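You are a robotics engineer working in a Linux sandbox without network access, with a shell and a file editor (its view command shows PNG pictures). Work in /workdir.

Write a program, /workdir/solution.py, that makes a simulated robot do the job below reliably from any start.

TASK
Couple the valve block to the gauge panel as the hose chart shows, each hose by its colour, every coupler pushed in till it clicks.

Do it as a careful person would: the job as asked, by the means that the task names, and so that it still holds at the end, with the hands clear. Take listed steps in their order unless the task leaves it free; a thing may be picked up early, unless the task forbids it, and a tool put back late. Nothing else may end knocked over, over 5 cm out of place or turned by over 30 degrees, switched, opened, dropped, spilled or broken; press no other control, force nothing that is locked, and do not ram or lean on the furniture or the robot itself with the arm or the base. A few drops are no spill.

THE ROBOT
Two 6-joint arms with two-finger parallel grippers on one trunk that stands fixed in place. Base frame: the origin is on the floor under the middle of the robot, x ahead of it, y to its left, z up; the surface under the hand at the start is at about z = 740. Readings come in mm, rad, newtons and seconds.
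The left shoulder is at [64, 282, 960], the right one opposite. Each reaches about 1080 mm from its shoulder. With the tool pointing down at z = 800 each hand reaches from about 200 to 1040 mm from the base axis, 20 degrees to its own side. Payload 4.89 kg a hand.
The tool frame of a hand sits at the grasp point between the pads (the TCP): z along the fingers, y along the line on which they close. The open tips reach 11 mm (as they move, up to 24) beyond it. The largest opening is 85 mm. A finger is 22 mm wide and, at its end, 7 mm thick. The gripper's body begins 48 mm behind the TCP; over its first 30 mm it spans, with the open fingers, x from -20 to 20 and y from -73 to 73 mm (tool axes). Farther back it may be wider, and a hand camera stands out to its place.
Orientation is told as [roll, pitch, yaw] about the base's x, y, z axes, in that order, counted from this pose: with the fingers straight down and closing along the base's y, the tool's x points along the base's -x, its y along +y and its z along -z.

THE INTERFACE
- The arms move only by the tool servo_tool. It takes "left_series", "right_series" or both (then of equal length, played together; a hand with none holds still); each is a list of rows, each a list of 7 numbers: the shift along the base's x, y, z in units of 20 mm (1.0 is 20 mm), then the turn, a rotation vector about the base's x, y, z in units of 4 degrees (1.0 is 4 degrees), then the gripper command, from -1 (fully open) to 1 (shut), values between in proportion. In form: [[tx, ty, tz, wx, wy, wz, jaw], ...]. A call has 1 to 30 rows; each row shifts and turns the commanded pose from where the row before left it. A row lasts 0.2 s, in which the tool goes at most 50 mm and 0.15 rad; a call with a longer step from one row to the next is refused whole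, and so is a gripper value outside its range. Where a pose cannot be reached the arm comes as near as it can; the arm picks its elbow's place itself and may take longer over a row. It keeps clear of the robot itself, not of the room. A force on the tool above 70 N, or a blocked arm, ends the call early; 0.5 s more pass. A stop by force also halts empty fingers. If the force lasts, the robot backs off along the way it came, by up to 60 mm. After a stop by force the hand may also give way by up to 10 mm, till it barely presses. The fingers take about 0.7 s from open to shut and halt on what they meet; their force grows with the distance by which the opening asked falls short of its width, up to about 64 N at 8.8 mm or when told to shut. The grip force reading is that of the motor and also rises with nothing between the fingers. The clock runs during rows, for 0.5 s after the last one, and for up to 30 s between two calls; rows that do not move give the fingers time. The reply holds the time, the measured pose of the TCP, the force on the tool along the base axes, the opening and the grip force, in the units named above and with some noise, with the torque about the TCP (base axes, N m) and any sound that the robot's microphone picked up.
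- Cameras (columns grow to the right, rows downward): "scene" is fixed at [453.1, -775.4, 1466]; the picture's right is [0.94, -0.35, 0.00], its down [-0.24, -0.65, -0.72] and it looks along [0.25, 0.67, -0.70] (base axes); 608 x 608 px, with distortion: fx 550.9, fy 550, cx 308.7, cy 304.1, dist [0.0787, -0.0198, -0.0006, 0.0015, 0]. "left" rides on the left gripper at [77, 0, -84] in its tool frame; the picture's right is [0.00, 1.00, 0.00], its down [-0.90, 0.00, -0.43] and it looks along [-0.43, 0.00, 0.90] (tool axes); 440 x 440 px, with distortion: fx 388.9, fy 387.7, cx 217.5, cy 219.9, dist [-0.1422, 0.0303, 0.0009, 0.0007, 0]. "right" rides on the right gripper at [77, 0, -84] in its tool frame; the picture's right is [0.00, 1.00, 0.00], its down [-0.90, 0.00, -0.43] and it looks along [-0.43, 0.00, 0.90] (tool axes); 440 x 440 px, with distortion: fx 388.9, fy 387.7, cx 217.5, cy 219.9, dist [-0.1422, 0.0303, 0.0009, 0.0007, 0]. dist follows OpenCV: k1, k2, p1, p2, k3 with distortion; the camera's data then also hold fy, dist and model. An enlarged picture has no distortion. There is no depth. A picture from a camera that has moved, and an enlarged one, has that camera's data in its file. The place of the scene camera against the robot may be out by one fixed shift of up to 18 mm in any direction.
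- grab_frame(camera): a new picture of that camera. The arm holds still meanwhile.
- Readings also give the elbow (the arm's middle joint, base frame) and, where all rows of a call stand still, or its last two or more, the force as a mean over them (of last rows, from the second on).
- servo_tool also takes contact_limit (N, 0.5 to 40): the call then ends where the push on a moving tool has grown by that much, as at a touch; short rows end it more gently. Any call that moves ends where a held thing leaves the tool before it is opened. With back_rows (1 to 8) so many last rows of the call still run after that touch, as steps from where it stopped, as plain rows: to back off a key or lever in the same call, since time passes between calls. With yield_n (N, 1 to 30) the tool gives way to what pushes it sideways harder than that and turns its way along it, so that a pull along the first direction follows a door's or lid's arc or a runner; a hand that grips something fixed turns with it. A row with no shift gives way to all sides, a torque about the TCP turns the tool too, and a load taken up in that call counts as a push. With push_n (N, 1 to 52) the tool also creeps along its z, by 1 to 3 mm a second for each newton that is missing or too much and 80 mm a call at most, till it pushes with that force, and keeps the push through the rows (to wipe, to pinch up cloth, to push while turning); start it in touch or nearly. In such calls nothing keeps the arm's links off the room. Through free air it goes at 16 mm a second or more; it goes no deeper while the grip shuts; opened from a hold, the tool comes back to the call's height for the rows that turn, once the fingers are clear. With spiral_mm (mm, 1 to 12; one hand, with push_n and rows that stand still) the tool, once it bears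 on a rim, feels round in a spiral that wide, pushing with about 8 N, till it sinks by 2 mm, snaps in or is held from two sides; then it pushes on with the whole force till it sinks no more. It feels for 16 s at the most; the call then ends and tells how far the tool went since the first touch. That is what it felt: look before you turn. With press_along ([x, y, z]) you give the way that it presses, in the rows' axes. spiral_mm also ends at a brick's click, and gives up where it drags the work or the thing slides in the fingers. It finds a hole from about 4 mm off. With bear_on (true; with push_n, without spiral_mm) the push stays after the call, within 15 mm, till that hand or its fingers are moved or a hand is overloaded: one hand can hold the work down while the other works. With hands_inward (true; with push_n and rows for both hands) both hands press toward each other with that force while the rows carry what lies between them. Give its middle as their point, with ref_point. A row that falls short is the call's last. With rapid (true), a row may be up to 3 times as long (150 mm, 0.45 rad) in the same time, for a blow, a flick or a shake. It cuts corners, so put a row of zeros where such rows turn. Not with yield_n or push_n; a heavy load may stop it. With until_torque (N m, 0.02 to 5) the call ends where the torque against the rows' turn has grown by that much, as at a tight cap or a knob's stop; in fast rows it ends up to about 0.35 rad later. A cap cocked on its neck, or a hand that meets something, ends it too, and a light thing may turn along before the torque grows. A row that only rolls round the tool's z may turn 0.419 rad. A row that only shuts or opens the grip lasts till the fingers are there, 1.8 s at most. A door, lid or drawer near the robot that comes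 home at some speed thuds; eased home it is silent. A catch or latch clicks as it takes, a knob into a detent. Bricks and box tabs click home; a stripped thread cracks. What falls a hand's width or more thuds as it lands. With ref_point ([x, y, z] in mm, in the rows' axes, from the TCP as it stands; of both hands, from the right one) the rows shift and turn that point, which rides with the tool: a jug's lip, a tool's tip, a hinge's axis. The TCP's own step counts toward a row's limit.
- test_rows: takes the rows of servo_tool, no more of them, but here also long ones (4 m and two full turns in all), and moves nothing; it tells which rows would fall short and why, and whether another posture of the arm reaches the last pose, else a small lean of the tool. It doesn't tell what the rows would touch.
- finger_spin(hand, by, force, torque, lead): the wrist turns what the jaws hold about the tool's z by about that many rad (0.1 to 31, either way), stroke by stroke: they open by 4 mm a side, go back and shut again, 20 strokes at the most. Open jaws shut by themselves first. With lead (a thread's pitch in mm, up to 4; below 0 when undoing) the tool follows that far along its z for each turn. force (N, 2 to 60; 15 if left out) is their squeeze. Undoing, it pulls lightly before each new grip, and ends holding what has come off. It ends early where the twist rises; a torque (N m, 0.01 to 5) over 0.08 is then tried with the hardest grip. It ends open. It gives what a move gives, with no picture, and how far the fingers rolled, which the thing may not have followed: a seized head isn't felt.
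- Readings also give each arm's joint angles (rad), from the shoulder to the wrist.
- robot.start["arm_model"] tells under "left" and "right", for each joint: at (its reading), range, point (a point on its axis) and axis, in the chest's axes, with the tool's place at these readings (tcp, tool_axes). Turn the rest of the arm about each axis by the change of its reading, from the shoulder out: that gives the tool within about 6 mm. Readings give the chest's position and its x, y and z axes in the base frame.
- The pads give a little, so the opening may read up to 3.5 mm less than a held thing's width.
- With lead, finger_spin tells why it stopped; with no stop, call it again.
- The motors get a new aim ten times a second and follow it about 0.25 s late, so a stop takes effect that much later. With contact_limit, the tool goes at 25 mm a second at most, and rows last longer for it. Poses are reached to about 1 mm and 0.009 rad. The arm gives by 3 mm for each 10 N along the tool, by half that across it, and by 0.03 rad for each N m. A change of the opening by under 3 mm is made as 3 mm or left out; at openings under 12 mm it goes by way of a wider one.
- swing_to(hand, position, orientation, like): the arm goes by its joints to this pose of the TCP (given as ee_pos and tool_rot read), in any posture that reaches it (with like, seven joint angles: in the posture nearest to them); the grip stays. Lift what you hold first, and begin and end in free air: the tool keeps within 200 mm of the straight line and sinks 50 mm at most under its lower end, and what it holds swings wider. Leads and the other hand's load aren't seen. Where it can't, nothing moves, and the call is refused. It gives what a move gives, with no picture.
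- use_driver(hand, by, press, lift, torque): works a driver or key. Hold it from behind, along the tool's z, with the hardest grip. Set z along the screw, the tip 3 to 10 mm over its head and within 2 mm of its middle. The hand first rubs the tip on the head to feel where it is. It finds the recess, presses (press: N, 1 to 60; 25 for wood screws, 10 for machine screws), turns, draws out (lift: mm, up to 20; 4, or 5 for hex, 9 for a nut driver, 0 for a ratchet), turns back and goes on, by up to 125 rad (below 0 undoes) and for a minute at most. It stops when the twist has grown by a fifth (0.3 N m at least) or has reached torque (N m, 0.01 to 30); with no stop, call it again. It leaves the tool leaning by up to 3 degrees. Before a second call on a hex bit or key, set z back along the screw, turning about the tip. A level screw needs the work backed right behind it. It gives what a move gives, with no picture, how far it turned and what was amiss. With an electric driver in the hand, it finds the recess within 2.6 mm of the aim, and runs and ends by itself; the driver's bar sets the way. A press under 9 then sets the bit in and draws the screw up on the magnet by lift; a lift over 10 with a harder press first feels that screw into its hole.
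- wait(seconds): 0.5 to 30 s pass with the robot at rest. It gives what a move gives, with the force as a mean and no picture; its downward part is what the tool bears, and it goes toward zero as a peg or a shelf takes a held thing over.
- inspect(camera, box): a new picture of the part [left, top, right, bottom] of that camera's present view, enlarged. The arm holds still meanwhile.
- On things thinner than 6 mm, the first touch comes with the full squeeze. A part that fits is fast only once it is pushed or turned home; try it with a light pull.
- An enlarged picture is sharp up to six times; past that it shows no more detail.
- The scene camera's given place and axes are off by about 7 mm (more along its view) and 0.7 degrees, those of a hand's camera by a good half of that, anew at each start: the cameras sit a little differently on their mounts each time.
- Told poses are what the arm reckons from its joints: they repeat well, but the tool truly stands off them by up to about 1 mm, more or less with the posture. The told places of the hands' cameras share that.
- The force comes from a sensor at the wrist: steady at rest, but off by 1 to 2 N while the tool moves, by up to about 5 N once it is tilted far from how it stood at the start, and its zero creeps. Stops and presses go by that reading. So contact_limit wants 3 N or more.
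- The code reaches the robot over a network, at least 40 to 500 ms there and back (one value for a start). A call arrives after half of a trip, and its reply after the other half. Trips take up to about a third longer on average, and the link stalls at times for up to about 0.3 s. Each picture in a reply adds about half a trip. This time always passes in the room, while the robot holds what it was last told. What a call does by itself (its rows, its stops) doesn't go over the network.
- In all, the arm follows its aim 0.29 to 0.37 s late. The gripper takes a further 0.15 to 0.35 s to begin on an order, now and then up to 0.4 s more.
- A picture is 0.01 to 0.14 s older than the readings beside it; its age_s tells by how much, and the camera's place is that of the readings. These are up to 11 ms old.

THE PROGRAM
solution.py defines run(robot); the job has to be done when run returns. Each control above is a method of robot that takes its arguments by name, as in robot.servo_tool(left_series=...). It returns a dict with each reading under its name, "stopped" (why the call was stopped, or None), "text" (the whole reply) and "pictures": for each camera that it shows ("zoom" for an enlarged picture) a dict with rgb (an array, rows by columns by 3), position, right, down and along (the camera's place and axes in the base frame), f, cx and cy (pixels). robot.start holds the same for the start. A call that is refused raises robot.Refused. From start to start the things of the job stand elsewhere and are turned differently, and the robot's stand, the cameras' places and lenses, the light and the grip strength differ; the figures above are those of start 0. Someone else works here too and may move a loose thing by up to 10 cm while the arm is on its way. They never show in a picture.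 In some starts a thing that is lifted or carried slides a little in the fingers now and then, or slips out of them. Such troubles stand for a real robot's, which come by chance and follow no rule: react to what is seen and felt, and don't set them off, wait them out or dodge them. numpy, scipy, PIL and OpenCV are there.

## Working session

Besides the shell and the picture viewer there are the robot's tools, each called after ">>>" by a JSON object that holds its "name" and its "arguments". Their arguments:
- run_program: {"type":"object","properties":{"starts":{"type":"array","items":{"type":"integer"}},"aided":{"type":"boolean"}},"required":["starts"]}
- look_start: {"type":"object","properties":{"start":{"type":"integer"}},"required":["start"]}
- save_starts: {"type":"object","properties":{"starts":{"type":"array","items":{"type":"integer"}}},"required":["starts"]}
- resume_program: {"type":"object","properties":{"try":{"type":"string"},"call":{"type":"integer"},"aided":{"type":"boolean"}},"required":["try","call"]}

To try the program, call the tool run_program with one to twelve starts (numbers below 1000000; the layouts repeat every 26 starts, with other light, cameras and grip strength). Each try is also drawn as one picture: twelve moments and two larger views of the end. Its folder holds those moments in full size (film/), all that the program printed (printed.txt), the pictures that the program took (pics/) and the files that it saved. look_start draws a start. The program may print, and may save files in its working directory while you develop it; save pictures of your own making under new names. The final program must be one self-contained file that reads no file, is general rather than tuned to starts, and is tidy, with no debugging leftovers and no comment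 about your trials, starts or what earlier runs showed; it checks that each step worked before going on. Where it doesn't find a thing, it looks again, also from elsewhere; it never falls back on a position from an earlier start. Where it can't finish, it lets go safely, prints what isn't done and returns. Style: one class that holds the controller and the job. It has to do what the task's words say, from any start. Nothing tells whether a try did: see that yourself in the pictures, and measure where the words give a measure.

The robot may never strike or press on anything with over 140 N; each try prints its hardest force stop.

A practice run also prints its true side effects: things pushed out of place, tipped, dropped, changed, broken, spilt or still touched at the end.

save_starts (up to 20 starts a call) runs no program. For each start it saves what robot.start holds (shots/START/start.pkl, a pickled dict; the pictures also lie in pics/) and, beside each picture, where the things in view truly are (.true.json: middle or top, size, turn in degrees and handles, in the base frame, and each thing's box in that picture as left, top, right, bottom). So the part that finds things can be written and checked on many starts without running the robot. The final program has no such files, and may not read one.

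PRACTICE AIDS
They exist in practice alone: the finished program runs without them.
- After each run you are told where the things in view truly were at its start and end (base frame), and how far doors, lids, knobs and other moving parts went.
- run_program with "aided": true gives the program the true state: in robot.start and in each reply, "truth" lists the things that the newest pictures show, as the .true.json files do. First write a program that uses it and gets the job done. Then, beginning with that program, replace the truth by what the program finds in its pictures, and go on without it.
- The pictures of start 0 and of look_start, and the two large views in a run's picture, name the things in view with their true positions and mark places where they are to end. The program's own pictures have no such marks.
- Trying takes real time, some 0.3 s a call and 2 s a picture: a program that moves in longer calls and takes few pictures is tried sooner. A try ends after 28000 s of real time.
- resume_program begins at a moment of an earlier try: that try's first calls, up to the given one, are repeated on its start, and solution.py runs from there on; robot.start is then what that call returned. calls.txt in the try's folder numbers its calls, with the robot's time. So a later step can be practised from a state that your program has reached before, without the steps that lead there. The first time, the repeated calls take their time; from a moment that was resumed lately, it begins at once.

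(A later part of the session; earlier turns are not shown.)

```bash
cd /workdir && sed -n 420,860p core.py
```

```text
        return cv2.erode(free, np.ones((size, size), np.uint8)) > 0

    def facing(self, view, fixtures, margin=3.0):
        """Pixels whose line of sight meets one of these fixtures."""
        size = len(view["rgb"])
        grid = np.mgrid[:size:2, :size:2][::-1]
        rays = self.straighten(view, grid.reshape(2, -1).T) @ view["axes"] @ self.rig_axes
        hit = np.zeros(len(rays), bool)
        for x0, x1, half, front, back in fixtures:
            slope = (back - front) / (x1 - x0)
            normals = np.array([(-1, 0, 0), (1, 0, 0), (0, -1, 0), (0, 1, 0), (0, 0, -1), (-slope, 0, 1)])
            room = np.array([-x0, x1, half, half, 0, front - slope * x0]) + margin - normals @ self.to_rig(view["origin"])
            rate = rays @ normals.T + 1e-9
            hit |= np.where(rate < 0, room / rate, 0).max(1) < np.where(rate > 0, room / rate, np.inf).min(1)
        return hit.reshape(grid.shape[1:]).repeat(2, 0).repeat(2, 1)[:size, :size]

    def sample(self, view, image, points, outside):
        """Values of an image at the pixels where a view shows these points."""
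        u, v = np.round(self.project(view, points)).astype(int).T
        inside = (np.minimum(u, v) >= 0) & (np.maximum(u, v) < len(image))
        return np.where(inside, image[v * inside, u * inside], outside).reshape(np.shape(points)[:-1])

    def paint(self, view, distance, darkness=0.47):
        """For things at about this distance: each pixel's hose colour or BARE, and its light.

        The light is the logarithm of the whiteness against the bench around: high on steel, low on any sleeve.
        """
        scale = view["K"][0, 0] / distance
        rgb = cv2.GaussianBlur(view["rgb"], (0, 0), max(0.6, 0.3 * scale)) / self.tint[view["hand"]].astype(np.float32)
        hue, saturation, value = cv2.split(cv2.cvtColor(rgb / 255, cv2.COLOR_RGB2HSV))
        hue, white = np.where(hue > 300, hue - 360, hue), rgb.min(2) / 255
        small = cv2.resize(white, None, fx=0.25, fy=0.25, interpolation=cv2.INTER_AREA)
        ground = cv2.resize(cv2.morphologyEx(small, cv2.MORPH_CLOSE, self.disc(11 * scale)), value.shape[::-1])
        painted = np.full(value.shape, BARE, np.int8)
        painted[(value < darkness * ground) & (saturation < 0.3)] = BLACK
        for number, (low, high) in enumerate(HUES.values()):
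            painted[(hue >= low) & (hue < high) & (saturation > 0.3) & (saturation * value > 0.045)] = number
        return painted, np.log(np.clip(white / np.maximum(ground, 0.004), 0.15, 1.27))

    @staticmethod
    def disc(width):
        return cv2.getStructuringElement(cv2.MORPH_ELLIPSE, (int(width) | 1, int(width) | 1))

    # ------------------------------------------------------------------ finding the rig

    def find_labels(self, view):
        """Corners of the white port labels in a view, as directions."""
        white = cv2.GaussianBlur(view["rgb"].min(2), (0, 0), 0.7)
        bright = (white > 0.6 * np.percentile(white, 90)).astype(np.uint8)
        labels = []
        for contour in cv2.findContours(bright, cv2.RETR_LIST, cv2.CHAIN_APPROX_NONE)[0]:
            if cv2.contourArea(contour, True) > -120:
                continue
            hull = cv2.convexHull(contour)
            quad = cv2.approxPolyDP(hull, 0.04 * cv2.arcLength(hull, True), True).reshape(-1, 2).astype(float)
            if len(quad) != 4 or quad.min() < 5 or quad.max() > len(white) - 6:
                continue
            flat = self.on_level(view, self.straighten(view, quad), self.origin[2] + np.mean(ROW_TOP))
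            if np.abs(np.linalg.norm(flat - np.roll(flat, 1, 0), axis=1) - LABEL_SIZE).max() > 6:
                continue
            edges = [self.fit_edge(view, white, quad[i], quad[(i + 1) % 4], quad.mean(0)) for i in range(4)]
            if all(edge is not None for edge in edges):
                corners = np.cross(np.roll(edges, 1, 0), edges)
                labels.append(corners / corners[:, 2:])
        return labels

    def fit_edge(self, view, white, start, end, inside):
        """The straight edge of a label between two rough corners, as a line in the camera's axes."""
        normal = np.array([end[1] - start[1], start[0] - end[0]]) / np.linalg.norm(end - start)
        normal *= np.sign(normal @ (start - inside))
        steps = np.arange(-1.5, 4.01, 0.25)
        feet = start + np.linspace(0.15, 0.85, 12)[:, None] * (end - start)
        probes = feet[:, None] + steps[:, None] * normal
        fall = -np.diff(map_coordinates(white, [probes[..., 1], probes[..., 0]], order=3), axis=1)
        if fall.max(1).min() <= 0:
            return None
        fall = np.maximum(fall - 0.5 * fall.max(1, keepdims=True), 0)
        points = self.straighten(view, feet + (fall @ (steps[1:] - 0.125) / fall.sum(1))[:, None] * normal)[:, :2]
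        _, spread, directions = np.linalg.svd(points - points.mean(0))
        if spread[1] / np.sqrt(len(points)) * view["K"][0, 0] > 0.3:
            return None
        return np.r_[directions[1], -directions[1] @ points.mean(0)]

    def name_labels(self, view, labels):
        """Match labels to the rig's pattern: pairs of port and corners, and the rig's place and yaw."""
        ports = list(itertools.product((VALVE, GAUGE), range(6)))
        pattern = np.array([self.label_place(*port) for port in ports])
        seen = np.array([self.on_level(view, corners, self.origin[2] + np.mean(ROW_TOP)).mean(0) for corners in labels])
        best, best_score = ([], None), 0.0
        for yaw in range(-12, 13, 2):
            turned = pattern @ self.turn("z", yaw).T
            for centre, anchor in itertools.product(seen, turned):
                miss = np.linalg.norm((seen[:, None] - (turned + centre - anchor))[..., :2], axis=2)
                score = np.maximum(1 - (miss.min(1) / 11) ** 2, 0).sum()
                if score > best_score:
                    pairs = [(ports[m.argmin()], corners) for m, corners in zip(miss, labels) if m.min() < 11]
                    best, best_score = (pairs, np.r_[(centre - anchor)[:2], self.origin[2], yaw]), score
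        return best

    def find_rig(self):
        """Find the two blocks roughly, by their labels."""
        for y, x in itertools.product((0.0, -150.0, 150.0, -300.0, 300.0), (0.0, 100.0, -100.0)):
            hand = "right" if y <= 0 else "left"
            view = self.look(hand, np.array([760.0 + x, y - 30.0, self.origin[2]]), 440.0, 0.0, 5.0)
            pairs, rig = self.name_labels(view, self.find_labels(view)) if view else ([], None)
            if len(pairs) >= 8:
                self.origin, self.rig_axes = rig[:3], self.turn("z", rig[3])
                return
        raise Trouble("the valve block and the gauge panel were not found")

    def calibrate(self, hand):
        """Fit the camera's mount and the rig's place to the labels, seen from several sides."""
        target = self.to_base([45.0, 0.0, 40.0])
        heading = self.heading(hand, target)
        sightings, views = [], 0
        for yaw, pitch, distance in ((0, 15, 320), (65, 10, 320), (65, -20, 280), (0, -25, 280), (-65, -20, 280),
                                     (-65, 10, 320), (-30, 0, 360), (30, 0, 360), (0, -10, 400)):
            if views >= 6:
                break
            view = self.look(hand, target, distance, heading + yaw, pitch)
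            found = 0
            for corners in self.find_labels(view) if view else []:
                for port in itertools.product((VALVE, GAUGE), range(6)):
                    flat = self.to_rig(self.on_level(view, corners, self.origin[2] + ROW_TOP[port[0]]))
                    if np.linalg.norm(flat.mean(0) - self.label_place(*port)) < 20:
                        signs = np.sign(flat - flat.mean(0)) * [1, 1, 0]
                        sightings.append((view, corners, self.label_place(*port) + signs * LABEL_SIZE / 2))
                        found += 1
            views += found >= 3
        if views < 4:
            raise Trouble(f"the {hand} camera saw too few labels")

        def misses(x):
            turn = self.turn("z", x[9])
            out = []
            for view, corners, model in sightings:
                view = self.mounted(view, x[:6])
                local = (model @ turn.T + x[6:9] - view["origin"]) @ view["axes"].T
                out.append((local[:, :2] / local[:, 2:] - corners[:, :2]).ravel() * view["K"][0, 0])
            return np.concatenate(out)

        yaw = np.degrees(np.arctan2(self.rig_axes[1, 0], self.rig_axes[0, 0]))
        fit = least_squares(misses, np.r_[np.zeros(6), self.origin, yaw], loss="cauchy", f_scale=0.6)
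        if np.median(np.abs(fit.fun)) > 0.8:
            raise Trouble(f"the labels do not fit the {hand} camera's views")
        self.mount[hand], self.rig[hand] = fit.x[:6], fit.x[6:]
        rig = np.mean(list(self.rig.values()), axis=0)
        self.origin, self.rig_axes = rig[:3], self.turn("z", rig[3])
        self.tint[hand] = self.bench_tint([sighting[0] for sighting in sightings[::4]])

    def bench_tint(self, views):
        """The colour cast of a camera, from the grey bench in front of the valve block."""
        spots = self.to_base(list(itertools.product(range(-150, -70, 10), range(-200, 201, 20), [0])))
        samples = []
        for view in views:
            u, v = np.round(self.project(view, spots)).astype(int).T
            inside = (np.minimum(u, v) >= 0) & (np.maximum(u, v) < len(view["rgb"]))
            samples.append(cv2.blur(view["rgb"], (5, 5))[v[inside], u[inside]])
        samples = np.concatenate(samples)
        return np.median(samples / samples.mean(1, keepdims=True), axis=0)

    # ------------------------------------------------------------------ reading the chart

    def read_chart(self):
        """Which two ports each colour joins, from the dots at the ends of the chart's lines."""
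        for (distance, pitch), y in itertools.product(((540, -20), (620, -10), (460, -35)), (0, -130, 130)):
            view = self.look(HANDS[y < 0] if y else self.busy, self.to_base([400.0, y, 130.0]), distance, 0.0, pitch)
            rows = view and self.chart_rows(view, distance)
            if rows:
                self.chart = {colour: ((GAUGE, rows[0].index(colour)), (VALVE, rows[1].index(colour)))
                              for colour in COLOURS}
                return
        raise Trouble("the hose chart could not be read")

    def chart_rows(self, view, distance):
        """The colours of the chart's upper and lower dots from left to right, or None."""
        on_chart, painted = self.unhidden(view) & self.facing(view, CHART_FACE), self.paint(view, distance, 0.6)[0]
        pixels = np.argwhere(on_chart & (painted != BARE))
        directions = self.straighten(view, pixels[:, ::-1])[:, :2]
        depths = {}
        for number, colour in enumerate(COLOURS):
            mask = (painted == number).astype(np.uint8)
            depth, pieces = cv2.distanceTransform(mask, cv2.DIST_L2, 5), cv2.connectedComponents(mask)[1]
            depths[colour] = cv2.GaussianBlur(depth * ~np.isin(pieces, pieces[depth > 10.0]), (0, 0), 1.0)[tuple(pixels.T)]
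        dots = {}
        for colour in HUES:
            first = depths[colour].argmax()
            second = (depths[colour] * (np.abs(pixels[:, 0] - pixels[first, 0]) > 40)).argmax()
            dots[colour] = sorted((first, second), key=lambda dot: -pixels[dot, 0])
        rows = []
        for row in (0, 1):
            found = {colour: dots[colour][row] for colour in HUES}
            off = np.abs(np.polyval(np.polyfit(*directions[list(found.values())].T, 1), directions[:, 0]) - directions[:, 1])
            found["black"] = (depths["black"] * (off < 0.01)).argmax()
            order = sorted(COLOURS, key=lambda colour: -directions[found[colour], 0])
            steps = -np.diff([directions[found[colour], 0] for colour in order])
            radii = [depths[colour][dot] for colour, dot in found.items()]
            if (off[list(found.values())].max() >= 0.01 or steps.min() < 0.65 * steps.max()
                    or min(radii) < max(0.55 * max(radii), 2.5)):
                return None
            rows.append(order)
        return rows

    # ------------------------------------------------------------------ finding couplers on the bench

    def top_view(self, view):
        """The painted view and its light as maps of the bench, one cell per mm."""
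        painted, light = self.paint(view, view["origin"][2] - self.origin[2])
        painted = np.where(self.unhidden(view) & ~self.facing(view, FIXTURES), painted, UNSEEN)
        x, y = np.mgrid[BENCH_X[0]:BENCH_X[1], -BENCH_Y:BENCH_Y]
        points = self.to_base(np.dstack([x, y, np.full(x.shape, RADIUS)]))
        return self.sample(view, painted, points, UNSEEN), self.sample(view, light, points, 0.0)

    def survey(self, strips):
        """Maps of the bench's colours and light, from views over these distances to the left of the rig."""
        plan = np.full((int(BENCH_X[1] - BENCH_X[0]), int(2 * BENCH_Y)), UNSEEN, np.int8)
        light, nearest = np.zeros(plan.shape), np.full(plan.shape, np.inf)
        for y in strips:
            view = self.look(HANDS[y < 0] if y else self.busy, self.to_base([20.0, y, 0.0]), 420.0, 0.0, 20.0)
            if view:
                (part, lit), off = self.top_view(view), np.abs(np.arange(-BENCH_Y, BENCH_Y) - y)
                better = (part != UNSEEN) & (off < nearest)
                plan, light, nearest = np.where(better, part, plan), np.where(better, lit, light), np.where(better, off, nearest)
        return plan, light

    @staticmethod
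    def read_map(plan, points, outside=UNSEEN):
        """Cells of a bench map at points given in the rig's x and y."""
        cells = np.round(points[..., :2] - [BENCH_X[0], -BENCH_Y]).astype(int)
        inside = np.all((cells >= 0) & (cells < plan.shape), axis=-1)
        return np.where(inside, plan[cells[..., 0] * inside, cells[..., 1] * inside], outside)

    def cells_beside(self, plan, coupler, backward, across):
        """Cells of a bench map in a grid that is laid out from the middle of a coupler."""
        grid = np.array(list(itertools.product(backward, across, [0.0])), float)
        return self.read_map(plan, self.to_rig(coupler["middle"] + grid @ self.turn("z", coupler["yaw"]).T))

    def crowding(self, plan, coupler):
        """The share of the room for the fingers that other things take up."""
        return np.mean(self.cells_beside(plan, coupler, range(-10, 25, 2), [*range(-22, -11, 2), *range(12, 23, 2)]) > BARE)

    def find_couplers(self, plan, light, colour):
        """Lying couplers of a colour on the bench maps, best first: middle of the sleeve, yaw, tilt and score."""
        own = plan == COLOURS.index(colour)
        if colour == "black":
            own |= (plan == BARE) & (light < np.log(0.63))
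        spots = np.argwhere(cv2.blur(own.astype(np.float32), (13, 13))[::2, ::2] > 0.6) * 2.0 + [BENCH_X[0], -BENCH_Y]
        spots = spots[(spots[:, 0] > BENCH_X[0] + 6) & (spots[:, 0] < CHART[0][0])]
        yaws = np.tile(np.arange(0, 360, 7.5), len(spots))
        spots = spots.repeat(48, 0)

        def patch(layer, backward, across):
            grid = np.array([complex(*cell) for cell in itertools.product(backward, across)])
            offsets = np.exp(1j * np.radians(yaws))[:, None] * grid
            return self.read_map(layer, spots[:, None] + np.dstack([offsets.real, offsets.imag]), 0)

        likely = patch(own, (-8, 8), (0,)).any(1) & ~patch(own, (-21, 21), (0,)).all(1)
        spots, yaws = spots[likely], yaws[likely]
        along, across, core = range(-12, 13, 4), range(-6, 7, 3), (-2, 0, 2)
        body = patch(own, along, across).mean(1)
        hose, beyond = (np.max([patch(own, stretch, (side,)).mean(1) for side in (-3, 0, 3)], axis=0)
                        for stretch in (range(33, 43, 3), range(-40, -30, 3)))
        flanks = np.sort([(patch(light, along, (11 * side,)) - patch(light, along, (6 * side,))).mean(1)
                          for side in (-1, 1)], axis=0)
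        score = (7.4 * body + 2.9 * hose - 5.2 * beyond + 0.9 * flanks[0] + 2.8 * flanks[1] - 13.5
                 + 8.4 * patch(light, (-18, -21, -24), core).max(1) + 3.6 * patch(light, (18, 21, 24), core).mean(1)
                 - 4.3 * patch(light, along, across).max(1))
        score[body < 0.65] = -np.inf
        found = []
        while score.size and score.max() > -2.5:
            best = score.argmax()
            found.append({"colour": colour, "middle": self.to_base([*spots[best], RADIUS]), "tilt": 0.0,
                          "yaw": self.wrap(yaws[best] + self.rig["right"][3]), "score": score[best]})
            offsets = (spots - spots[best]) @ self.turn("z", yaws[best])[:2, :2]
            score[(np.abs(offsets[:, 0]) < 26) & (np.abs(offsets[:, 1]) < 13)] = -np.inf
        return found

    def nose_axis(self, coupler):
        return self.attitude(coupler["yaw"], coupler["tilt"])[:, 0]

    def sleeve_gap(self, view, directions, middle, axes):
        """How far directions of a view pass outside the outline of a sleeve, in mm."""
        ring = np.linspace(0, 2 * np.pi, 24, endpoint=False)
        rims = np.array([(end, RADIUS * np.cos(a), RADIUS * np.sin(a)) for end in (-SLEEVE / 2, SLEEVE / 2) for a in ring])
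        local = (middle + rims @ axes.T - view["origin"]) @ view["axes"].T
        flat = local[:, :2] / local[:, 2:]
        outline = flat[cv2.convexHull(flat.astype(np.float32), returnPoints=False).ravel()]
        edges = np.roll(outline, -1, 0) - outline
        normals = edges[:, ::-1] * [1, -1] / np.linalg.norm(edges, axis=1, keepdims=True)
        return (directions[:, :2] @ normals.T - (outline * normals).sum(1)).max(1) * local[:, 2].mean()

    def sleeve_outline(self, view, coupler, distance):
        """Directions of a view that show an edge near the outline of a roughly placed sleeve."""
        scale, pose = view["K"][0, 0] / distance, (coupler["middle"], self.attitude(coupler["yaw"], coupler["tilt"]))
        painted, light = self.paint(view, distance)
        if coupler["colour"] == "black":    # a shadow can be as dark as this sleeve, but it has no sharp edge
            slope = np.dstack([cv2.Sobel(light, cv2.CV_32F, *order) for order in ((1, 0), (0, 1))]) * scale / 8
            edges = cv2.Canny(*cv2.split((1000 * slope).astype(np.int16)), 130, 260, L2gradient=True)
            rows, columns = np.nonzero((edges > 0) & self.unhidden(view))
            pixels, slope = np.c_[columns, rows][::2], slope[rows, columns][::2]
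            brighter = pixels + scale * slope / np.linalg.norm(slope, axis=1, keepdims=True)
        else:
            mask = ((painted == COLOURS.index(coupler["colour"])) & self.unhidden(view)).astype(np.uint8)
            for step, width in ((cv2.MORPH_CLOSE, 2.5), (cv2.MORPH_OPEN, 3.0)):
                mask = cv2.morphologyEx(mask, step, self.disc(width * scale))
            contours = cv2.findContours(mask, cv2.RETR_EXTERNAL, cv2.CHAIN_APPROX_NONE)[0]
            pixels, brighter = np.concatenate([np.zeros((0, 1, 2)), *contours])[::2], None
        if len(pixels) == 0:
            return np.zeros((0, 3))
        directions = self.straighten(view, pixels)
        gap = self.sleeve_gap(view, directions, *pose)
        outward = True if brighter is None else self.sleeve_gap(view, self.straighten(view, brighter), *pose) > gap + 0.7
        return directions[(np.abs(gap) < 7) & outward]

    def fit_sleeve(self, sightings):
        """A coupler's pose from the outline of its sleeve, or None; a single view leaves height and tilt as they are.

        Each sighting is a view and the coupler as it was roughly placed for that view.
        """
        outlines = []
        for view, coupler in sightings:
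            distance = np.linalg.norm(coupler["middle"] - view["origin"])
            directions, scale = self.sleeve_outline(view, coupler, distance), view["K"][0, 0] / distance
            if len(directions) < 16 * scale:
                return None
            outlines.append((view, directions, scale))
        rough = self.attitude(coupler["yaw"], coupler["tilt"])
        free = np.diag([1.0, 1.0, 1.0, 4.0, 4.0, 1.0])[[0, 1, 4, 5] if len(sightings) == 1 else slice(None)]

        def placed(change):
            *shift, tilt, slant, swell = change @ free
            return coupler["middle"] + shift, rough @ Rotation.from_rotvec([0.0, tilt, slant], degrees=True).as_matrix(), swell

        def misses(change):
            middle, axes, swell = placed(change)
            gaps = [self.sleeve_gap(view, directions, middle, axes) - swell for view, directions, _ in outlines]
            return np.r_[np.concatenate(gaps), (change @ free)[3] / 30, 3 * swell]

        fits = []
        for aside, tolerance in ((0.0, 2.0), (-2.5, 1.0), (2.5, 1.0)):
            change = np.r_[aside * rough[:2, 1], np.zeros(len(free) - 2)]
            change = least_squares(misses, change, loss="cauchy", f_scale=tolerance, max_nfev=20).x
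            fits.append(least_squares(misses, change, loss="cauchy", f_scale=0.4, max_nfev=20))
        fit = min(fits, key=lambda fit: fit.cost)
        middle, axes, swell = placed(fit.x)
        share = (np.abs(fit.fun) < 0.8).sum() / sum((SLEEVE + 2 * RADIUS) * scale for _, _, scale in outlines)
        if share < 0.6 or abs(swell) > 1.1:
            return None
        yaw, tilt = np.degrees([np.arctan2(-axes[1, 0], -axes[0, 0]), np.arcsin(axes[2, 0])])
        return {**coupler, "middle": middle, "yaw": yaw, "tilt": tilt, "fit": share, "swell": swell}

    def sleeve_front(self, view, coupler, reach):
        """How far the front edge of a sleeve is seen ahead of where it should be, or None."""
        painted, light = self.paint(view, np.linalg.norm(coupler["middle"] - view["origin"]))
        if coupler["colour"] != "black":
            light = np.where(painted == COLOURS.index(coupler["colour"]), -1.0, 0.0)
        shifts, arc = np.arange(-reach - 2.0, reach + 2.1, 0.5), np.radians(np.arange(-50, 51, 10))
        rims = np.array([[(SLEEVE / 2 + by, 7.3 * np.sin(a), -7.3 * np.cos(a)) for a in arc] for by in shifts])
        points = coupler["middle"] + rims @ self.attitude(coupler["yaw"], coupler["tilt"]).T
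        profile = self.sample(view, np.where(self.unhidden(view), light, -1.0), points, -1.0)
        rise = np.minimum(profile[6:] - profile[:-6], 0.7).mean(1)
        if rise.max() < 0.3:
            return None
        return np.mean(shifts[3:-3][(rise > 0.9 * rise.max()) & (np.abs(np.arange(len(rise)) - rise.argmax()) < 6)])

    def examine(self, coupler, flip=False):
        """The exact pose of a coupler, from close views on either side of it, or None."""
        side = self.side_of(coupler)
        flip ^= bool(side * self.nose_axis(coupler)[1] > 0.7)      # keeps the hand away from the rig
        yaw, sightings = coupler["yaw"] + 180.0 * flip, []
        for aside in (45.0, -45.0):
            whole = self.look(HANDS[side < 0], coupler["middle"], 280.0, yaw, 20.0, aside)
            found = [c for c in (self.find_couplers(*self.top_view(whole), coupler["colour"]) if whole else [])
                     if np.linalg.norm(c["middle"] - coupler["middle"]) < 20]
            if not found:
                return None
            coupler = min(found, key=lambda c: np.linalg.norm(c["middle"] - coupler["middle"]))
            sightings.append((self.picture(whole["hand"], (whole, coupler["middle"])), coupler))
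        fitted = self.fit_sleeve(sightings)
        if fitted is None or not 2.0 < self.to_rig(fitted["middle"])[2] < 45.0:
            return None
        fitted["flat"] = self.to_rig(fitted["middle"])[2] < RADIUS + 2.5 and abs(fitted["tilt"]) < 7
        if fitted["flat"]:
            fitted["middle"][2], fitted["tilt"] = self.origin[2] + RADIUS, 0.0
        return fitted

    def side_of(self, coupler):
        return 1 if self.to_rig(coupler["middle"])[1] > 0 else -1

    def failures_at(self, coupler):
        return sum(np.linalg.norm(coupler["middle"] - place) < 12.0 for place in self.awkward)

    def find_end(self, colour):
        """The lying coupler of a hose that is best taken, with a hand and a lean for it; None if none is at hand."""
        side = self.side[colour]
        for strips in ((470 * side, 260 * side), (0, -260 * side, -470 * side, 260 * side)):
            plan, light = self.survey(strips)
            couplers = self.find_couplers(plan, light, colour)
            couplers.sort(key=lambda c: max(4.0 - c["score"], 0) + 20 * self.crowding(plan, c) + 3 * self.failures_at(c)
                          + self.best_way(c)[0] + 0.003 * np.linalg.norm(c["middle"] - self.origin))
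            for coupler in couplers[:3]:
                while self.failures_at(coupler) < 4:
                    fitted = self.examine(coupler, self.failures_at(coupler) % 2 == 1)
                    way = fitted and self.best_way(fitted)[1]
                    if way:
                        return fitted, *way
                    self.awkward += [coupler["middle"]] * (1 if coupler["score"] > 1.0 and not fitted else 4)
            if any(coupler["score"] > 2.0 for coupler in couplers):
                break
        return None

    def hanging_sleeve(self, view, colour, guess):
        """The line of sight to a sleeve that hangs near a guessed place, or None."""
        distance = np.linalg.norm(guess - view["origin"])
        scale, (painted, light) = view["K"][0, 0] / distance, self.paint(view, distance)
        mask = painted == COLOURS.index(colour)
        if colour == "black":
            mask |= (painted == BARE) & (light < np.log(0.63))
        mask = cv2.morphologyEx((mask & self.unhidden(view)).astype(np.uint8), cv2.MORPH_CLOSE, self.disc(2.5 * scale))
        count, _, boxes, middles = cv2.connectedComponentsWithStats(cv2.morphologyEx(mask, cv2.MORPH_OPEN, self.disc(11 * scale)))
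        options = [(np.linalg.norm(middles[piece] - self.project(view, guess)[0]) / scale, piece) for piece in range(1, count)
                   if 11 < boxes[piece, 2] / scale < 30 and 20 < boxes[piece, 3] / scale < 45]
        if not options or min(options)[0] > 110.0:
            return None
        ray = self.straighten(view, middles[min(options)[1]])[0] @ view["axes"]
        return ray / np.linalg.norm(ray)

    def find_hanging(self, hand, colour, guess):
        """The exact pose of a coupler that hangs near a guessed place, from close views of it, or None."""
        heading, sightings = self.heading(hand, guess), []
        for aside in (25.0, -25.0, 5.0, -45.0):
            whole = self.look(hand, guess, 260.0, heading + SIDE[hand] * aside, -25.0)
            ray = self.hanging_sleeve(whole, colour, guess) if whole else None
            if ray is None:
                continue
            guess = whole["origin"] + ray * ((guess - whole["origin"]) @ ray)
            zoom = self.picture(hand, (whole, guess))
            for other_zoom, other_ray in sightings:
                gap = zoom["origin"] - other_zoom["origin"]
                ranges, miss = np.linalg.lstsq(np.c_[ray, -other_ray], -gap, rcond=None)[:2]
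                coupler = {"colour": colour, "middle": zoom["origin"] + ranges[0] * ray, "yaw": heading, "tilt": -90.0}
```

```bash
cd /workdir && sed -n 860,1357p core.py
```

```text
                coupler = {"colour": colour, "middle": zoom["origin"] + ranges[0] * ray, "yaw": heading, "tilt": -90.0}
                fitted = miss[0] < 25.0 and self.fit_sleeve([(other_zoom, coupler), (zoom, coupler)])
                if fitted and fitted["tilt"] < -60.0:
                    return fitted
            sightings.append((zoom, ray))
        return None

    def order_of_work(self):
        """The colours: a hose before those that it lies on, and otherwise the ones nearest to the rig first."""
        first = 1 if self.busy == "left" else -1
        plan = self.survey([first * y for y in (260, 470, -260, -470)])[0]
        masks = {colour: (plan == number).astype(np.uint8) for number, colour in enumerate(COLOURS)}
        offset, covered = {}, {}
        for colour, mask in masks.items():
            across = np.nonzero(cv2.morphologyEx(mask, cv2.MORPH_OPEN, self.disc(3)))[1] - BENCH_Y
            offset[colour] = np.median(across) if len(across) else 0.0
            self.side[colour] = 1 if offset[colour] >= 0 else -1
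            between = np.zeros(mask.shape, bool)
            for angle, reach in itertools.product(np.radians(np.arange(0, 180, 15)), (6, 10, 15)):
                step = np.round(reach * np.array([np.cos(angle), np.sin(angle)])).astype(int)
                between |= (np.roll(mask, step, (0, 1)) & np.roll(mask, -step, (0, 1))) > 0
            for other in COLOURS:
                covered[colour, other] = np.sum(between & (masks[other] > 0)) if other != colour else 0
        order, left = [], list(COLOURS)
        while left:
            order.append(min(left, key=lambda colour: (
                sum(covered[colour, other] > 2 * covered[other, colour] + 15 for other in left), abs(offset[colour]))))
            left.remove(order[-1])
        return order

    # ------------------------------------------------------------------ planning a coupler's way

    def anchor(self, colour):
        """The port in which a coupler of this hose stands, or None."""
        return next((port for port in self.chart[colour] if port in self.standing), None)

    def free_ports(self, colour):
        return [port for port in self.chart[colour] if port not in self.standing]

    def grasp_pose(self, coupler, lean):
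        """Pose that has the fingertips round a sleeve, with the hand leaning back over the hose."""
        pitch = lean + coupler["tilt"]
        grip = coupler["middle"] - GRIP_BEHIND * self.nose_axis(coupler)
        return grip - self.attitude(coupler["yaw"], pitch) @ GRIP, coupler["yaw"], pitch

    def can_grasp(self, hand, coupler, lean, fixtures):
        place, yaw, pitch = self.grasp_pose(coupler, lean)
        return (0 <= pitch <= 62 and self.reaches(hand, place, yaw, pitch, 16.0)
                and self.clearance(hand, place, yaw, pitch, fixtures) > 5)

    def plug_yaw(self, hand, port, lean):
        """The best yaw for plugging with a hand that leans so against the coupler, or None."""
        if lean < LEAST_LEAN[port[0]]:
            return None
        mouth = self.port_place(port)
        others = [self.port_place(other) for other in self.standing if other != port]
        options = []
        for yaw in range(-80, 81, 10):
            axes = self.attitude(yaw, lean - 90.0)
            place = mouth + 23.5 * UP - axes @ GRIP
            if not self.reaches(hand, place + 30.0 * UP, yaw, lean - 90.0, 16.0):
                continue
            if self.clearance(hand, place, yaw, lean - 90.0) < 4:
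                continue
            lens = place + axes @ CAMERA
            room = min([np.linalg.norm((lens - other)[:2]) for other in others] + [70.0])
            options.append((0.25 * abs(yaw) - room, yaw))
        return min(options)[1] if options else None

    def best_way(self, coupler):
        """The cost of the best way to take a lying coupler, and its hand and lean or None."""
        free, ways = self.free_ports(coupler["colour"]), [(10.0, None)]
        for (far, hand), lean in itertools.product(enumerate(self.hands_by_distance(coupler["middle"])), range(0, 61, 5)):
            if not self.can_grasp(hand, coupler, lean, FIXTURES):
                continue
            among_loops = bool(self.standing) and not self.can_grasp(hand, coupler, lean, FIXTURES + LOOPS)
            plugs = [self.plug_yaw(hand, port, lean) is not None for port in free]
            if len(free) == 1:
                cost = 0.0 if plugs[0] and not among_loops else np.inf
            else:
                onward = any(plugs[n] and self.plug_yaw(OTHER[hand], free[1 - n], LEAN) is not None for n in (0, 1))
                cost = 2.0 * (not onward) + 3.0 * among_loops
            ways.append((cost + 2.5 * far + abs(lean - 35) / 100, (hand, lean)))
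        return min(ways, key=lambda way: way[0])

    def share_out(self, colour):
        """Which of the hands that hold a hose is to plug which of its free ports, the gauge port first; or None."""
        holders = [hand for hand in (self.busy, OTHER[self.busy]) if self.held[hand]]
        for hands in itertools.permutations(holders):
            pairs = list(zip(hands, self.free_ports(colour)))
            if all(self.held[hand]["sound"] and self.plug_yaw(hand, port, self.held[hand]["lean"]) is not None
                   for hand, port in pairs):
                return pairs
        return None

    # ------------------------------------------------------------------ taking, carrying and laying couplers

    def pick(self, hand, coupler, lean):
        """Go to a lying coupler, look at it once more, and take it."""
        place, yaw, pitch = self.grasp_pose(coupler, lean)
        self.opening[hand] = NARROW if self.failures_at(coupler) else AJAR
        self.awkward.append(coupler["middle"])
        self.travel(hand, place + 22.0 * UP, yaw, pitch)
        self.go(hand, place + 18.0 * UP, yaw, pitch, rest=1)
        view = self.picture(hand)
        seen = self.fit_sleeve([(view, coupler)]) or self.recentred(view, coupler, 10.0)
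        if np.linalg.norm(seen["middle"] - coupler["middle"]) > 1.5:
            coupler = seen
            place, yaw, pitch = self.grasp_pose(coupler, lean)
            self.go(hand, place + 14.0 * UP, yaw, pitch, rest=1)
        self.grasp(hand, coupler, lean)
        self.awkward.pop()

    def recentred(self, view, coupler, reach):
        """The coupler, shifted along its axis to where a close view shows it."""
        ahead = self.sleeve_front(view, coupler, reach)
        if ahead is None:
            raise Trouble(f"the {coupler['colour']} coupler is not between the fingers")
        return {**coupler, "middle": coupler["middle"] + ahead * self.nose_axis(coupler)}

    def grasp(self, hand, coupler, lean):
        """Lower the fingers round a coupler, till they touch the bench if it lies flat, and lift it."""
        place, yaw, pitch = self.grasp_pose(coupler, lean)
        spare = RADIUS + (self.attitude(yaw, pitch) @ (HEEL - GRIP))[2] if coupler["flat"] else 0.0
        self.go(hand, place - (spare + 3.5) * coupler["flat"] * UP, yaw, pitch, speed=3.0, contact_limit=5.0)
        short = self.pose(hand)[0][2] - place[2] + spare
        if short > 2.5:
            self.opening[hand] = 48.0       # a finger that rests on something shoves it aside
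            self.shift(hand, -4.0 * UP, speed=1.5, rest=2)
            raise Trouble(f"the fingers met something beside the {coupler['colour']} coupler")
        if coupler["flat"]:
            coupler = {**coupler, "middle": coupler["middle"] + short * UP}
        if self.state["stopped"]:
            self.shift(hand, max(spare + 0.2, 1.0) * UP)
        self.take_hold(hand, coupler, lean)
        self.shift(hand, 40.0 * UP)
        self.check_grip(hand)

    def take_hold(self, hand, coupler, lean):
        width = self.set_jaws(hand, 0.0)
        if not self.holds_sleeve(hand):
            raise Trouble(f"the grip on the {coupler['colour']} coupler was {width} mm wide")
        place, axes = self.pose(hand)
        tip = coupler["middle"] + (SLEEVE / 2 + NOSE) * self.nose_axis(coupler)
        self.held[hand] = {"colour": coupler["colour"], "lean": lean, "nose": (tip - place) @ axes * [1, 0, 1], "sound": True}

    def holds_sleeve(self, hand):
        return -1.2 < self.state[hand + "_width"] - 2 * RADIUS < 1.8

    def check_grip(self, hand):
        if not self.holds_sleeve(hand):
            raise Trouble("the coupler slipped out of the fingers")

    def hoist(self, hand):
        """Lift a hose by the held end till it hangs free beside the rig; gives the place of its other end, roughly."""
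        self.take_over(hand)
        side = self.side[self.held[hand]["colour"]] = SIDE[hand]
        pitch = np.clip(self.held[hand]["lean"] - 60.0, -45.0, -30.0)
        x, y, z = self.to_rig(self.pose(hand)[0])
        way = [(self.to_base([max(x, -70.0), y, max(z, 140.0)]), *self.angles(hand)),
               (self.to_base([max(x, -70.0), y, HOISTED]), 0.0, pitch)]
        if side * y < 150.0:    # the hanging end is to pass in front of the coupled hoses
            way += [(self.to_base([-130.0, across, HOISTED]), 0.0, pitch) for across in (y, side * 220.0)]
        top = self.to_base([-50.0, side * 330.0, HOISTED])
        self.move(hand, way + [(top, -15.0 * side, pitch)], speed=25.0, contact_limit=18.0)
        self.note(self.robot.wait(seconds=4.0))
        self.check_grip(hand)
        return self.pose(hand)[0] + self.turn("z", -15.0 * side) @ [55.0, 0.0, -HANG]

    def take_hanging(self, hand, guess):
        """Take the hanging end of the hose that the other hand has hoisted, and bring the two hands side by side."""
        holder = OTHER[hand]
        colour = self.held[holder]["colour"]
        coupler = self.find_hanging(hand, colour, guess) or self.find_hanging(hand, colour, guess + 90.0 * UP)
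        if coupler is None:
            self.lay_down(holder)
            raise Trouble(f"the hanging end of the {colour} hose was not found")
        yaw, nose = 0.8 * self.heading(hand, coupler["middle"]), self.nose_axis(coupler)
        ahead = self.turn("z", yaw)[:, 0]
        coupler = {**coupler, "yaw": yaw, "tilt": np.degrees(np.arctan2(nose[2], -nose @ ahead))}
        place, _, pitch = self.grasp_pose(coupler, LEAN)
        self.opening[hand] = 40.0
        self.move(hand, [(place - 70.0 * ahead, yaw, pitch)], speed=20.0)
        self.move(hand, [(place, yaw, pitch)], speed=8.0, rest=1)
        self.take_hold(hand, coupler, LEAN)
        top = self.pose(holder)[0]
        beside = self.at_height(top + SIDE[hand] * SPAN * self.rig_axes[:, 1], CARRIED)
        self.move(hand, [(beside, 0.0, LEAN - 90.0)], speed=20.0)
        self.move(holder, [(self.at_height(top, CARRIED), *self.angles(holder))], speed=20.0)
        self.check_grip(hand)

    def carry(self, hand, place, yaw, pitch):
        """Take a held coupler to a pose over a place, above the coupled hoses; a hand on the other end keeps beside it."""
        other = OTHER[hand]
        self.take_over(hand)
        start = self.pose(hand)[0]
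        x, y, z = self.to_rig(start)
        if z < CARRIED - 40.0:
            inward = self.to_base([x, np.clip(y, -220.0, 220.0), CARRIED])
            self.move(hand, [(self.at_height(start, max(z, 130.0)), *self.angles(hand)), (inward, yaw, pitch)], speed=25.0)
        poses = {hand: (self.at_height(place, CARRIED), yaw, pitch)}
        if self.held[other]:
            poses[other] = (self.at_height(place + SIDE[other] * SPAN * self.rig_axes[:, 1], CARRIED),
                            -25.0 * SIDE[other], max(self.held[other]["lean"] - 90.0, -50.0))
        self.move_together(poses)

    def lay_down(self, hand):
        """Put a held coupler down on the bench, as far out as its hose allows."""
        anchor, pitch = self.anchor(self.held[hand]["colour"]), max(self.held[hand]["lean"] - 90.0, -50.0)
        if anchor:
            y = self.label_place(*anchor)[1] + 130.0 * SIDE[hand]
        else:
            y = (SPAN if self.held[OTHER[hand]] else 420.0) * SIDE[hand]
        spot = self.to_base([-90.0, y, 45.0])
        self.carry(hand, spot, 0.0, pitch)
        self.go(hand, spot, 0.0, pitch, speed=15.0, contact_limit=10.0)
        self.release(hand)

    def release(self, hand):
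        self.set_jaws(hand, max(AJAR, self.opening[hand]))
        self.held[hand] = None
        self.shift(hand, 40.0 * UP, contact_limit=12.0)

    # ------------------------------------------------------------------ plugging

    def heard_click(self):
        return any("snap" in sound or "click" in sound for sound in self.sounds)

    def nose_in_hand(self, hand):
        """Where the tip of the held coupler is in the tool frame, after a look whether it has slid along."""
        held, (yaw, pitch) = self.held[hand], self.angles(hand)
        coupler = {"colour": held["colour"], "yaw": yaw, "tilt": pitch - held["lean"]}
        coupler["middle"] = self.point(hand, held["nose"]) - (SLEEVE / 2 + NOSE) * self.nose_axis(coupler)
        slid = self.sleeve_front(self.picture(hand), coupler, 10.0) or 0.0
        return held["nose"] + (abs(slid) > 1.5) * slid * self.nose_axis(coupler) @ self.pose(hand)[1]

    def plug(self, hand, port):
        """Carry the held coupler to a port, set it in and push it till it clicks."""
        held = self.held[hand]
        yaw, pitch = self.plug_yaw(hand, port, held["lean"]), held["lean"] - 90.0
        mouth, axes, ahead = self.port_place(port, hand), self.attitude(yaw, pitch), self.turn("z", yaw)[:, 0]
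        self.carry(hand, mouth - axes @ held["nose"], yaw, pitch)
        self.move(hand, [(mouth - axes @ held["nose"] + 60.0 * UP, yaw, pitch)], speed=20.0, rest=1)
        self.check_grip(hand)
        nose = self.nose_in_hand(hand)
        place, held["sound"] = mouth - axes @ nose, False
        for attempt in range(3):
            if attempt:
                self.sweep_mouth(hand, place, yaw, pitch, ahead if attempt == 1 else axes[:, 1])
            self.go(hand, place + 7.0 * UP, yaw, pitch, speed=10.0, rest=1)
            self.go(hand, place + 5.0 * UP + (0.0, -2.0, 2.0)[attempt] * ahead, yaw, pitch, rest=1)
            self.check_grip(hand)
            if self.enter_bore(hand, nose, mouth):
                break
            self.shift(hand, 30.0 * UP)
        else:
            raise Trouble(f"the bore of port {self.port_name(port)} was not found")
        self.standing[port], self.held[hand] = held["colour"], None
        if self.heard_click():
            self.clicked.add(port)
            self.back_off(hand, yaw, pitch)
            return
        tip = self.point(hand, nose)
        axis = tip + ahead * ((mouth - tip) @ ahead)
        self.press_home(hand, port, axis + (NOSE + SLEEVE) * UP, yaw, pitch)

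    def sweep_mouth(self, hand, place, yaw, pitch, way):
        """Wipe the nose across a port, to move a hose that may lie on it."""
        self.go(hand, place - 17.0 * way + 22.0 * UP, yaw, pitch, speed=10.0)
        self.go(hand, place - 17.0 * way + 1.5 * UP, yaw, pitch, speed=4.0, contact_limit=5.0)
        self.go(hand, place + 16.0 * way + 1.5 * UP, yaw, pitch, speed=4.0, contact_limit=5.0)

    def enter_bore(self, hand, nose, mouth):
        """Lower the nose into the port below it; tells whether the bore holds it."""
        self.sounds.clear()
        self.shift(hand, -26.0 * UP, speed=2.0, contact_limit=15.0)
        for searched in (False, True):
            self.check_grip(hand)
            depth = mouth[2] - self.point(hand, nose)[2]
            if self.heard_click() or (4.0 < depth < 11.5 and self.held_sideways(hand)):
                return True
            if searched or depth > 9.0 or depth < -2.5:
                return False
            self.play({hand: [self.row(hand)] * 2}, push_n=18.0, spiral_mm=5.0, press_along=[0.0, 0.0, -1.0])

    def held_sideways(self, hand):
        """Whether the held coupler meets a wall on both sides."""
        across, pushes = self.pose(hand)[1][:, 1], []
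        idle = self.force(hand)
        for by in (2.5, -5.0):
            self.shift(hand, by * across, rest=1)
            pushes.append(-np.sign(by) * (self.force(hand) - idle) @ across)
        self.shift(hand, 2.5 * across)
        return min(pushes) > 1.5 and sum(pushes) > 5.0

    def press_home(self, hand, port, shoulder, yaw, pitch):
        """Take a standing coupler by its ferrule and push on its shoulder, rocking it so that it cannot wedge."""
        axes, ahead = self.attitude(yaw, pitch), self.turn("z", yaw)[:, 0]
        seated = self.port_place(port, hand)[2] + SLEEVE
        self.sounds.clear()
        for bias in (-0.5, -3.0, 2.0):
            self.set_jaws(hand, AJAR - 3.0)
            self.go(hand, shoulder + bias * ahead + 2.0 * UP - axes @ TOE, yaw, pitch, speed=8.0, rest=1)
            width = self.set_jaws(hand, 0.0)
            if width > 13.5:
                shoulder = shoulder + 4.0 * UP
                continue
            if width < 7.5:
                del self.standing[port]
                break
            idle = self.force(hand)
            self.shift(hand, -15.0 * UP - 1.5 * ahead, speed=3.0)
            for swing in range(12):
                push = (self.force(hand) - idle)[2]
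                home = swing >= 2 and push > 30.0 and self.point(hand, TOE)[2] < seated + 1.2
                if self.heard_click() or home:
                    self.clicked.add(port)
                if port in self.clicked or push > 55.0:
                    break
                phase = np.linspace(0.0, np.pi, 7)[:, None]
                path = ((-1) ** (swing + 1) * 4.5 * np.sin(phase) * ahead + (-1) ** (swing // 2) * 2.0
                        * np.sin(2 * phase) * axes[:, 1] - 2.5 * phase / np.pi * UP)
                self.play({hand: [self.row(hand, step) for step in np.diff(path, axis=0)]})
            self.shift(hand, max(push, 0.0) / STIFFNESS * UP + 1.5 * ahead)
            if port in self.clicked:
                break
        self.back_off(hand, yaw, pitch)
        if port not in self.clicked:
            raise Trouble(f"no click at port {self.port_name(port)}")

    def back_off(self, hand, yaw, pitch):
        """Let go of a standing coupler and draw the hand away from its hose."""
        self.set_jaws(hand, AJAR - 2.0)
        clear = self.pose(hand)[0] - 40.0 * self.attitude(yaw, pitch - 15.0)[:, 2]
        self.go(hand, clear, yaw, pitch, speed=12.0)
        self.shift(hand, -70.0 * self.attitude(yaw, pitch)[:, 2], speed=20.0)

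    def come_to(self, port):
        """Bring a hand's open fingers before the coupler that stands in a port; gives the hand, its yaw and its lean."""
        colour = self.standing.pop(port)
        ways = [(hand, self.plug_yaw(hand, port, lean), lean)
                for hand in self.hands_by_distance(self.port_place(port)) for lean in (50, 60)]
        self.standing[port] = colour
        hand, yaw, lean = next((way for way in ways if way[1] is not None), (None,) * 3)
        if hand is None:
            raise Trouble(f"port {self.port_name(port)} is out of reach")
        axes = self.attitude(yaw, lean - 90.0)
        before = self.port_place(port, hand) + (SLEEVE + 8.0) * UP - axes @ TOE - 40.0 * self.attitude(yaw, lean - 105.0)[:, 2]
        self.opening[hand] = AJAR - 3.0
        self.travel(hand, before - 70.0 * axes[:, 2], yaw, lean - 90.0)
        self.go(hand, before, yaw, lean - 90.0, speed=15.0, rest=1)
        return hand, yaw, lean

    def press_again(self, port):
        """Come back to a coupler that stands in its port, and push it home."""
        hand, yaw, lean = self.come_to(port)
        self.press_home(hand, port, self.port_place(port, hand) + (SLEEVE + 6.0) * UP, yaw, lean - 90.0)

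    def unplug(self, port):
        """Pull a coupler out of its port again, rocking it."""
        hand, yaw, lean = self.come_to(port)
        coupler = {"colour": self.standing[port], "middle": self.port_place(port, hand) + (SLEEVE / 2 + 1.0) * UP,
                   "yaw": yaw, "tilt": -90.0}
        place, _, pitch = self.grasp_pose(coupler, lean)
        ahead = self.turn("z", yaw)[:, 0]
        for _ in range(3):
            self.set_jaws(hand, AJAR - 3.0)
            self.go(hand, place - 3.0 * UP, yaw, pitch, speed=5.0, rest=1, contact_limit=10.0)
            self.take_hold(hand, coupler, lean)
            idle, held, self.held[hand] = self.force(hand), self.held[hand], None
            for swing in range(7):
                self.play({hand: [self.row(hand, UP + (-1) ** swing * step * ahead) for step in (1.2, 1.2, -1.2, -1.2)]})
                if not self.holds_sleeve(hand):
                    break
                if swing >= 3 and (idle - self.force(hand))[2] < 6.0:
                    del self.standing[port]
                    self.clicked.discard(port)
                    self.held[hand] = held
                    self.shift(hand, 30.0 * UP)
                    return
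        self.back_off(hand, yaw, pitch)
        raise Trouble(f"the coupler would not come out of port {self.port_name(port)}")

    def check_ports(self):
        """Look whether each sleeve sits on its port; one that is not seen so no longer counts as clicked."""
        doubtful = set(self.clicked)
        disc = np.array([(x, y, 0.0) for x, y in itertools.product(range(-6, 7, 2), repeat=2) if np.hypot(x, y) < 6.5])
        for y, yaw, pitch in ((0, 0, -20), (70, -25, -15), (-70, 25, -15), (-70, -20, -30), (70, 20, -30), (0, 0, -5)):
            view = doubtful and self.look(self.busy, self.to_base([70.0, y, 60.0]), 370.0, yaw, pitch)
            if not view:
                continue
            painted, light = self.paint(view, 370.0)[0], view["rgb"].max(2)
            dark = (light < 0.4 * np.percentile(light, 85)) & np.isin(painted, (BARE, BLACK))
            for port in list(doubtful):
                colour = self.standing[port]
                mask = (dark if colour == "black" else painted == COLOURS.index(colour)) & self.unhidden(view)
                foot, top = (self.sample(view, mask, self.port_place(port) + points, False).mean()
                             for points in (disc, 0.6 * disc + 22.0 * UP))
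                if foot > 0.8 and top > 0.6:
                    doubtful.remove(port)
        self.clicked -= doubtful

    # ------------------------------------------------------------------ the job

    @staticmethod
    def port_name(port):
        return PORT_NAMES[port[0]][port[1]]

    def work_on(self, colour):
        """One step toward having a hose coupled; tells whether there was one to take."""
        holders, free = [hand for hand in HANDS if self.held[hand]], self.free_ports(colour)
        loose = [port for port in self.chart[colour] if port in self.standing and port not in self.clicked]
        if len(holders) == 1 and len(free) == 2:
            self.take_hanging(OTHER[holders[0]], self.hoist(holders[0]))
        elif holders:
            pairs = self.share_out(colour)
            if pairs:
                self.plug(*pairs[0])
            else:       # the worst grip is given up, to take that end anew
                self.lay_down(min(holders, key=lambda hand: (self.held[hand]["sound"], self.held[hand]["lean"])))
        elif loose:
            self.press_again(loose[0])
        else:
            end = self.find_end(colour)
            if end:
                coupler, hand, lean = end
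                self.side[colour] = self.side_of(coupler)
                self.pick(hand, coupler, lean)
            elif self.anchor(colour):       # hoisting the hose by its coupled end brings the other one out
                self.unplug(self.anchor(colour))
            else:
                return False
        return True

    def recover(self):
        """After a step that failed: open and lift a hand that has no coupler rightly in its fingers."""
        for hand in set(HANDS) - self.parked:
            if not (self.held[hand] and self.holds_sleeve(hand)):
                self.release(hand)

    def let_go(self):
        """Put down whatever the hands hold."""
        for hand in HANDS:
            if self.held[hand] and not self.attempt(self.lay_down, hand) and self.held[hand]:
                self.release(hand)

    def attempt(self, step, *arguments):
        """Run a step; tells whether it worked out."""
        try:
            step(*arguments)
            return True
        except (Trouble, self.robot.Refused) as trouble:
            print(f"Trouble: {trouble}")
            self.recover()
            return False

    def connect(self, colour, steps):
        """Couple both ends of a hose, in so many steps at the most."""
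        for _ in range(steps):
            try:
                if self.clicked.issuperset(self.chart[colour]) or not self.work_on(colour):
                    break
            except (Trouble, self.robot.Refused) as trouble:
                print(f"{colour} hose: {trouble}")
                self.recover()
        self.let_go()

    def undone(self):
        return [f"{colour} hose to port {self.port_name(port)}"
                for colour, ports in self.chart.items() for port in ports if port not in self.clicked]

    def do_job(self):
        self.find_rig()
        for hand in ("right", "left"):
            self.calibrate(hand)
        self.read_chart()
        order = self.order_of_work()
        for _ in range(4):
            for colour in order:
                self.connect(colour, 16)
            self.check_ports()
            for port in set(self.standing) - self.clicked:
                self.connect(self.standing[port], 1)
            if not self.undone():
                return
            self.awkward.clear()

    def run(self):
        self.attempt(self.do_job)
        self.let_go()
        for hand in (self.busy, OTHER[self.busy]):
            self.attempt(self.park, hand)
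        undone = self.undone() if self.chart else ["all hoses"]
        print("Not done: " + ", ".join(undone) if undone else "All six hoses are coupled.")


def run(robot):
    HoseJob(robot).run()
```

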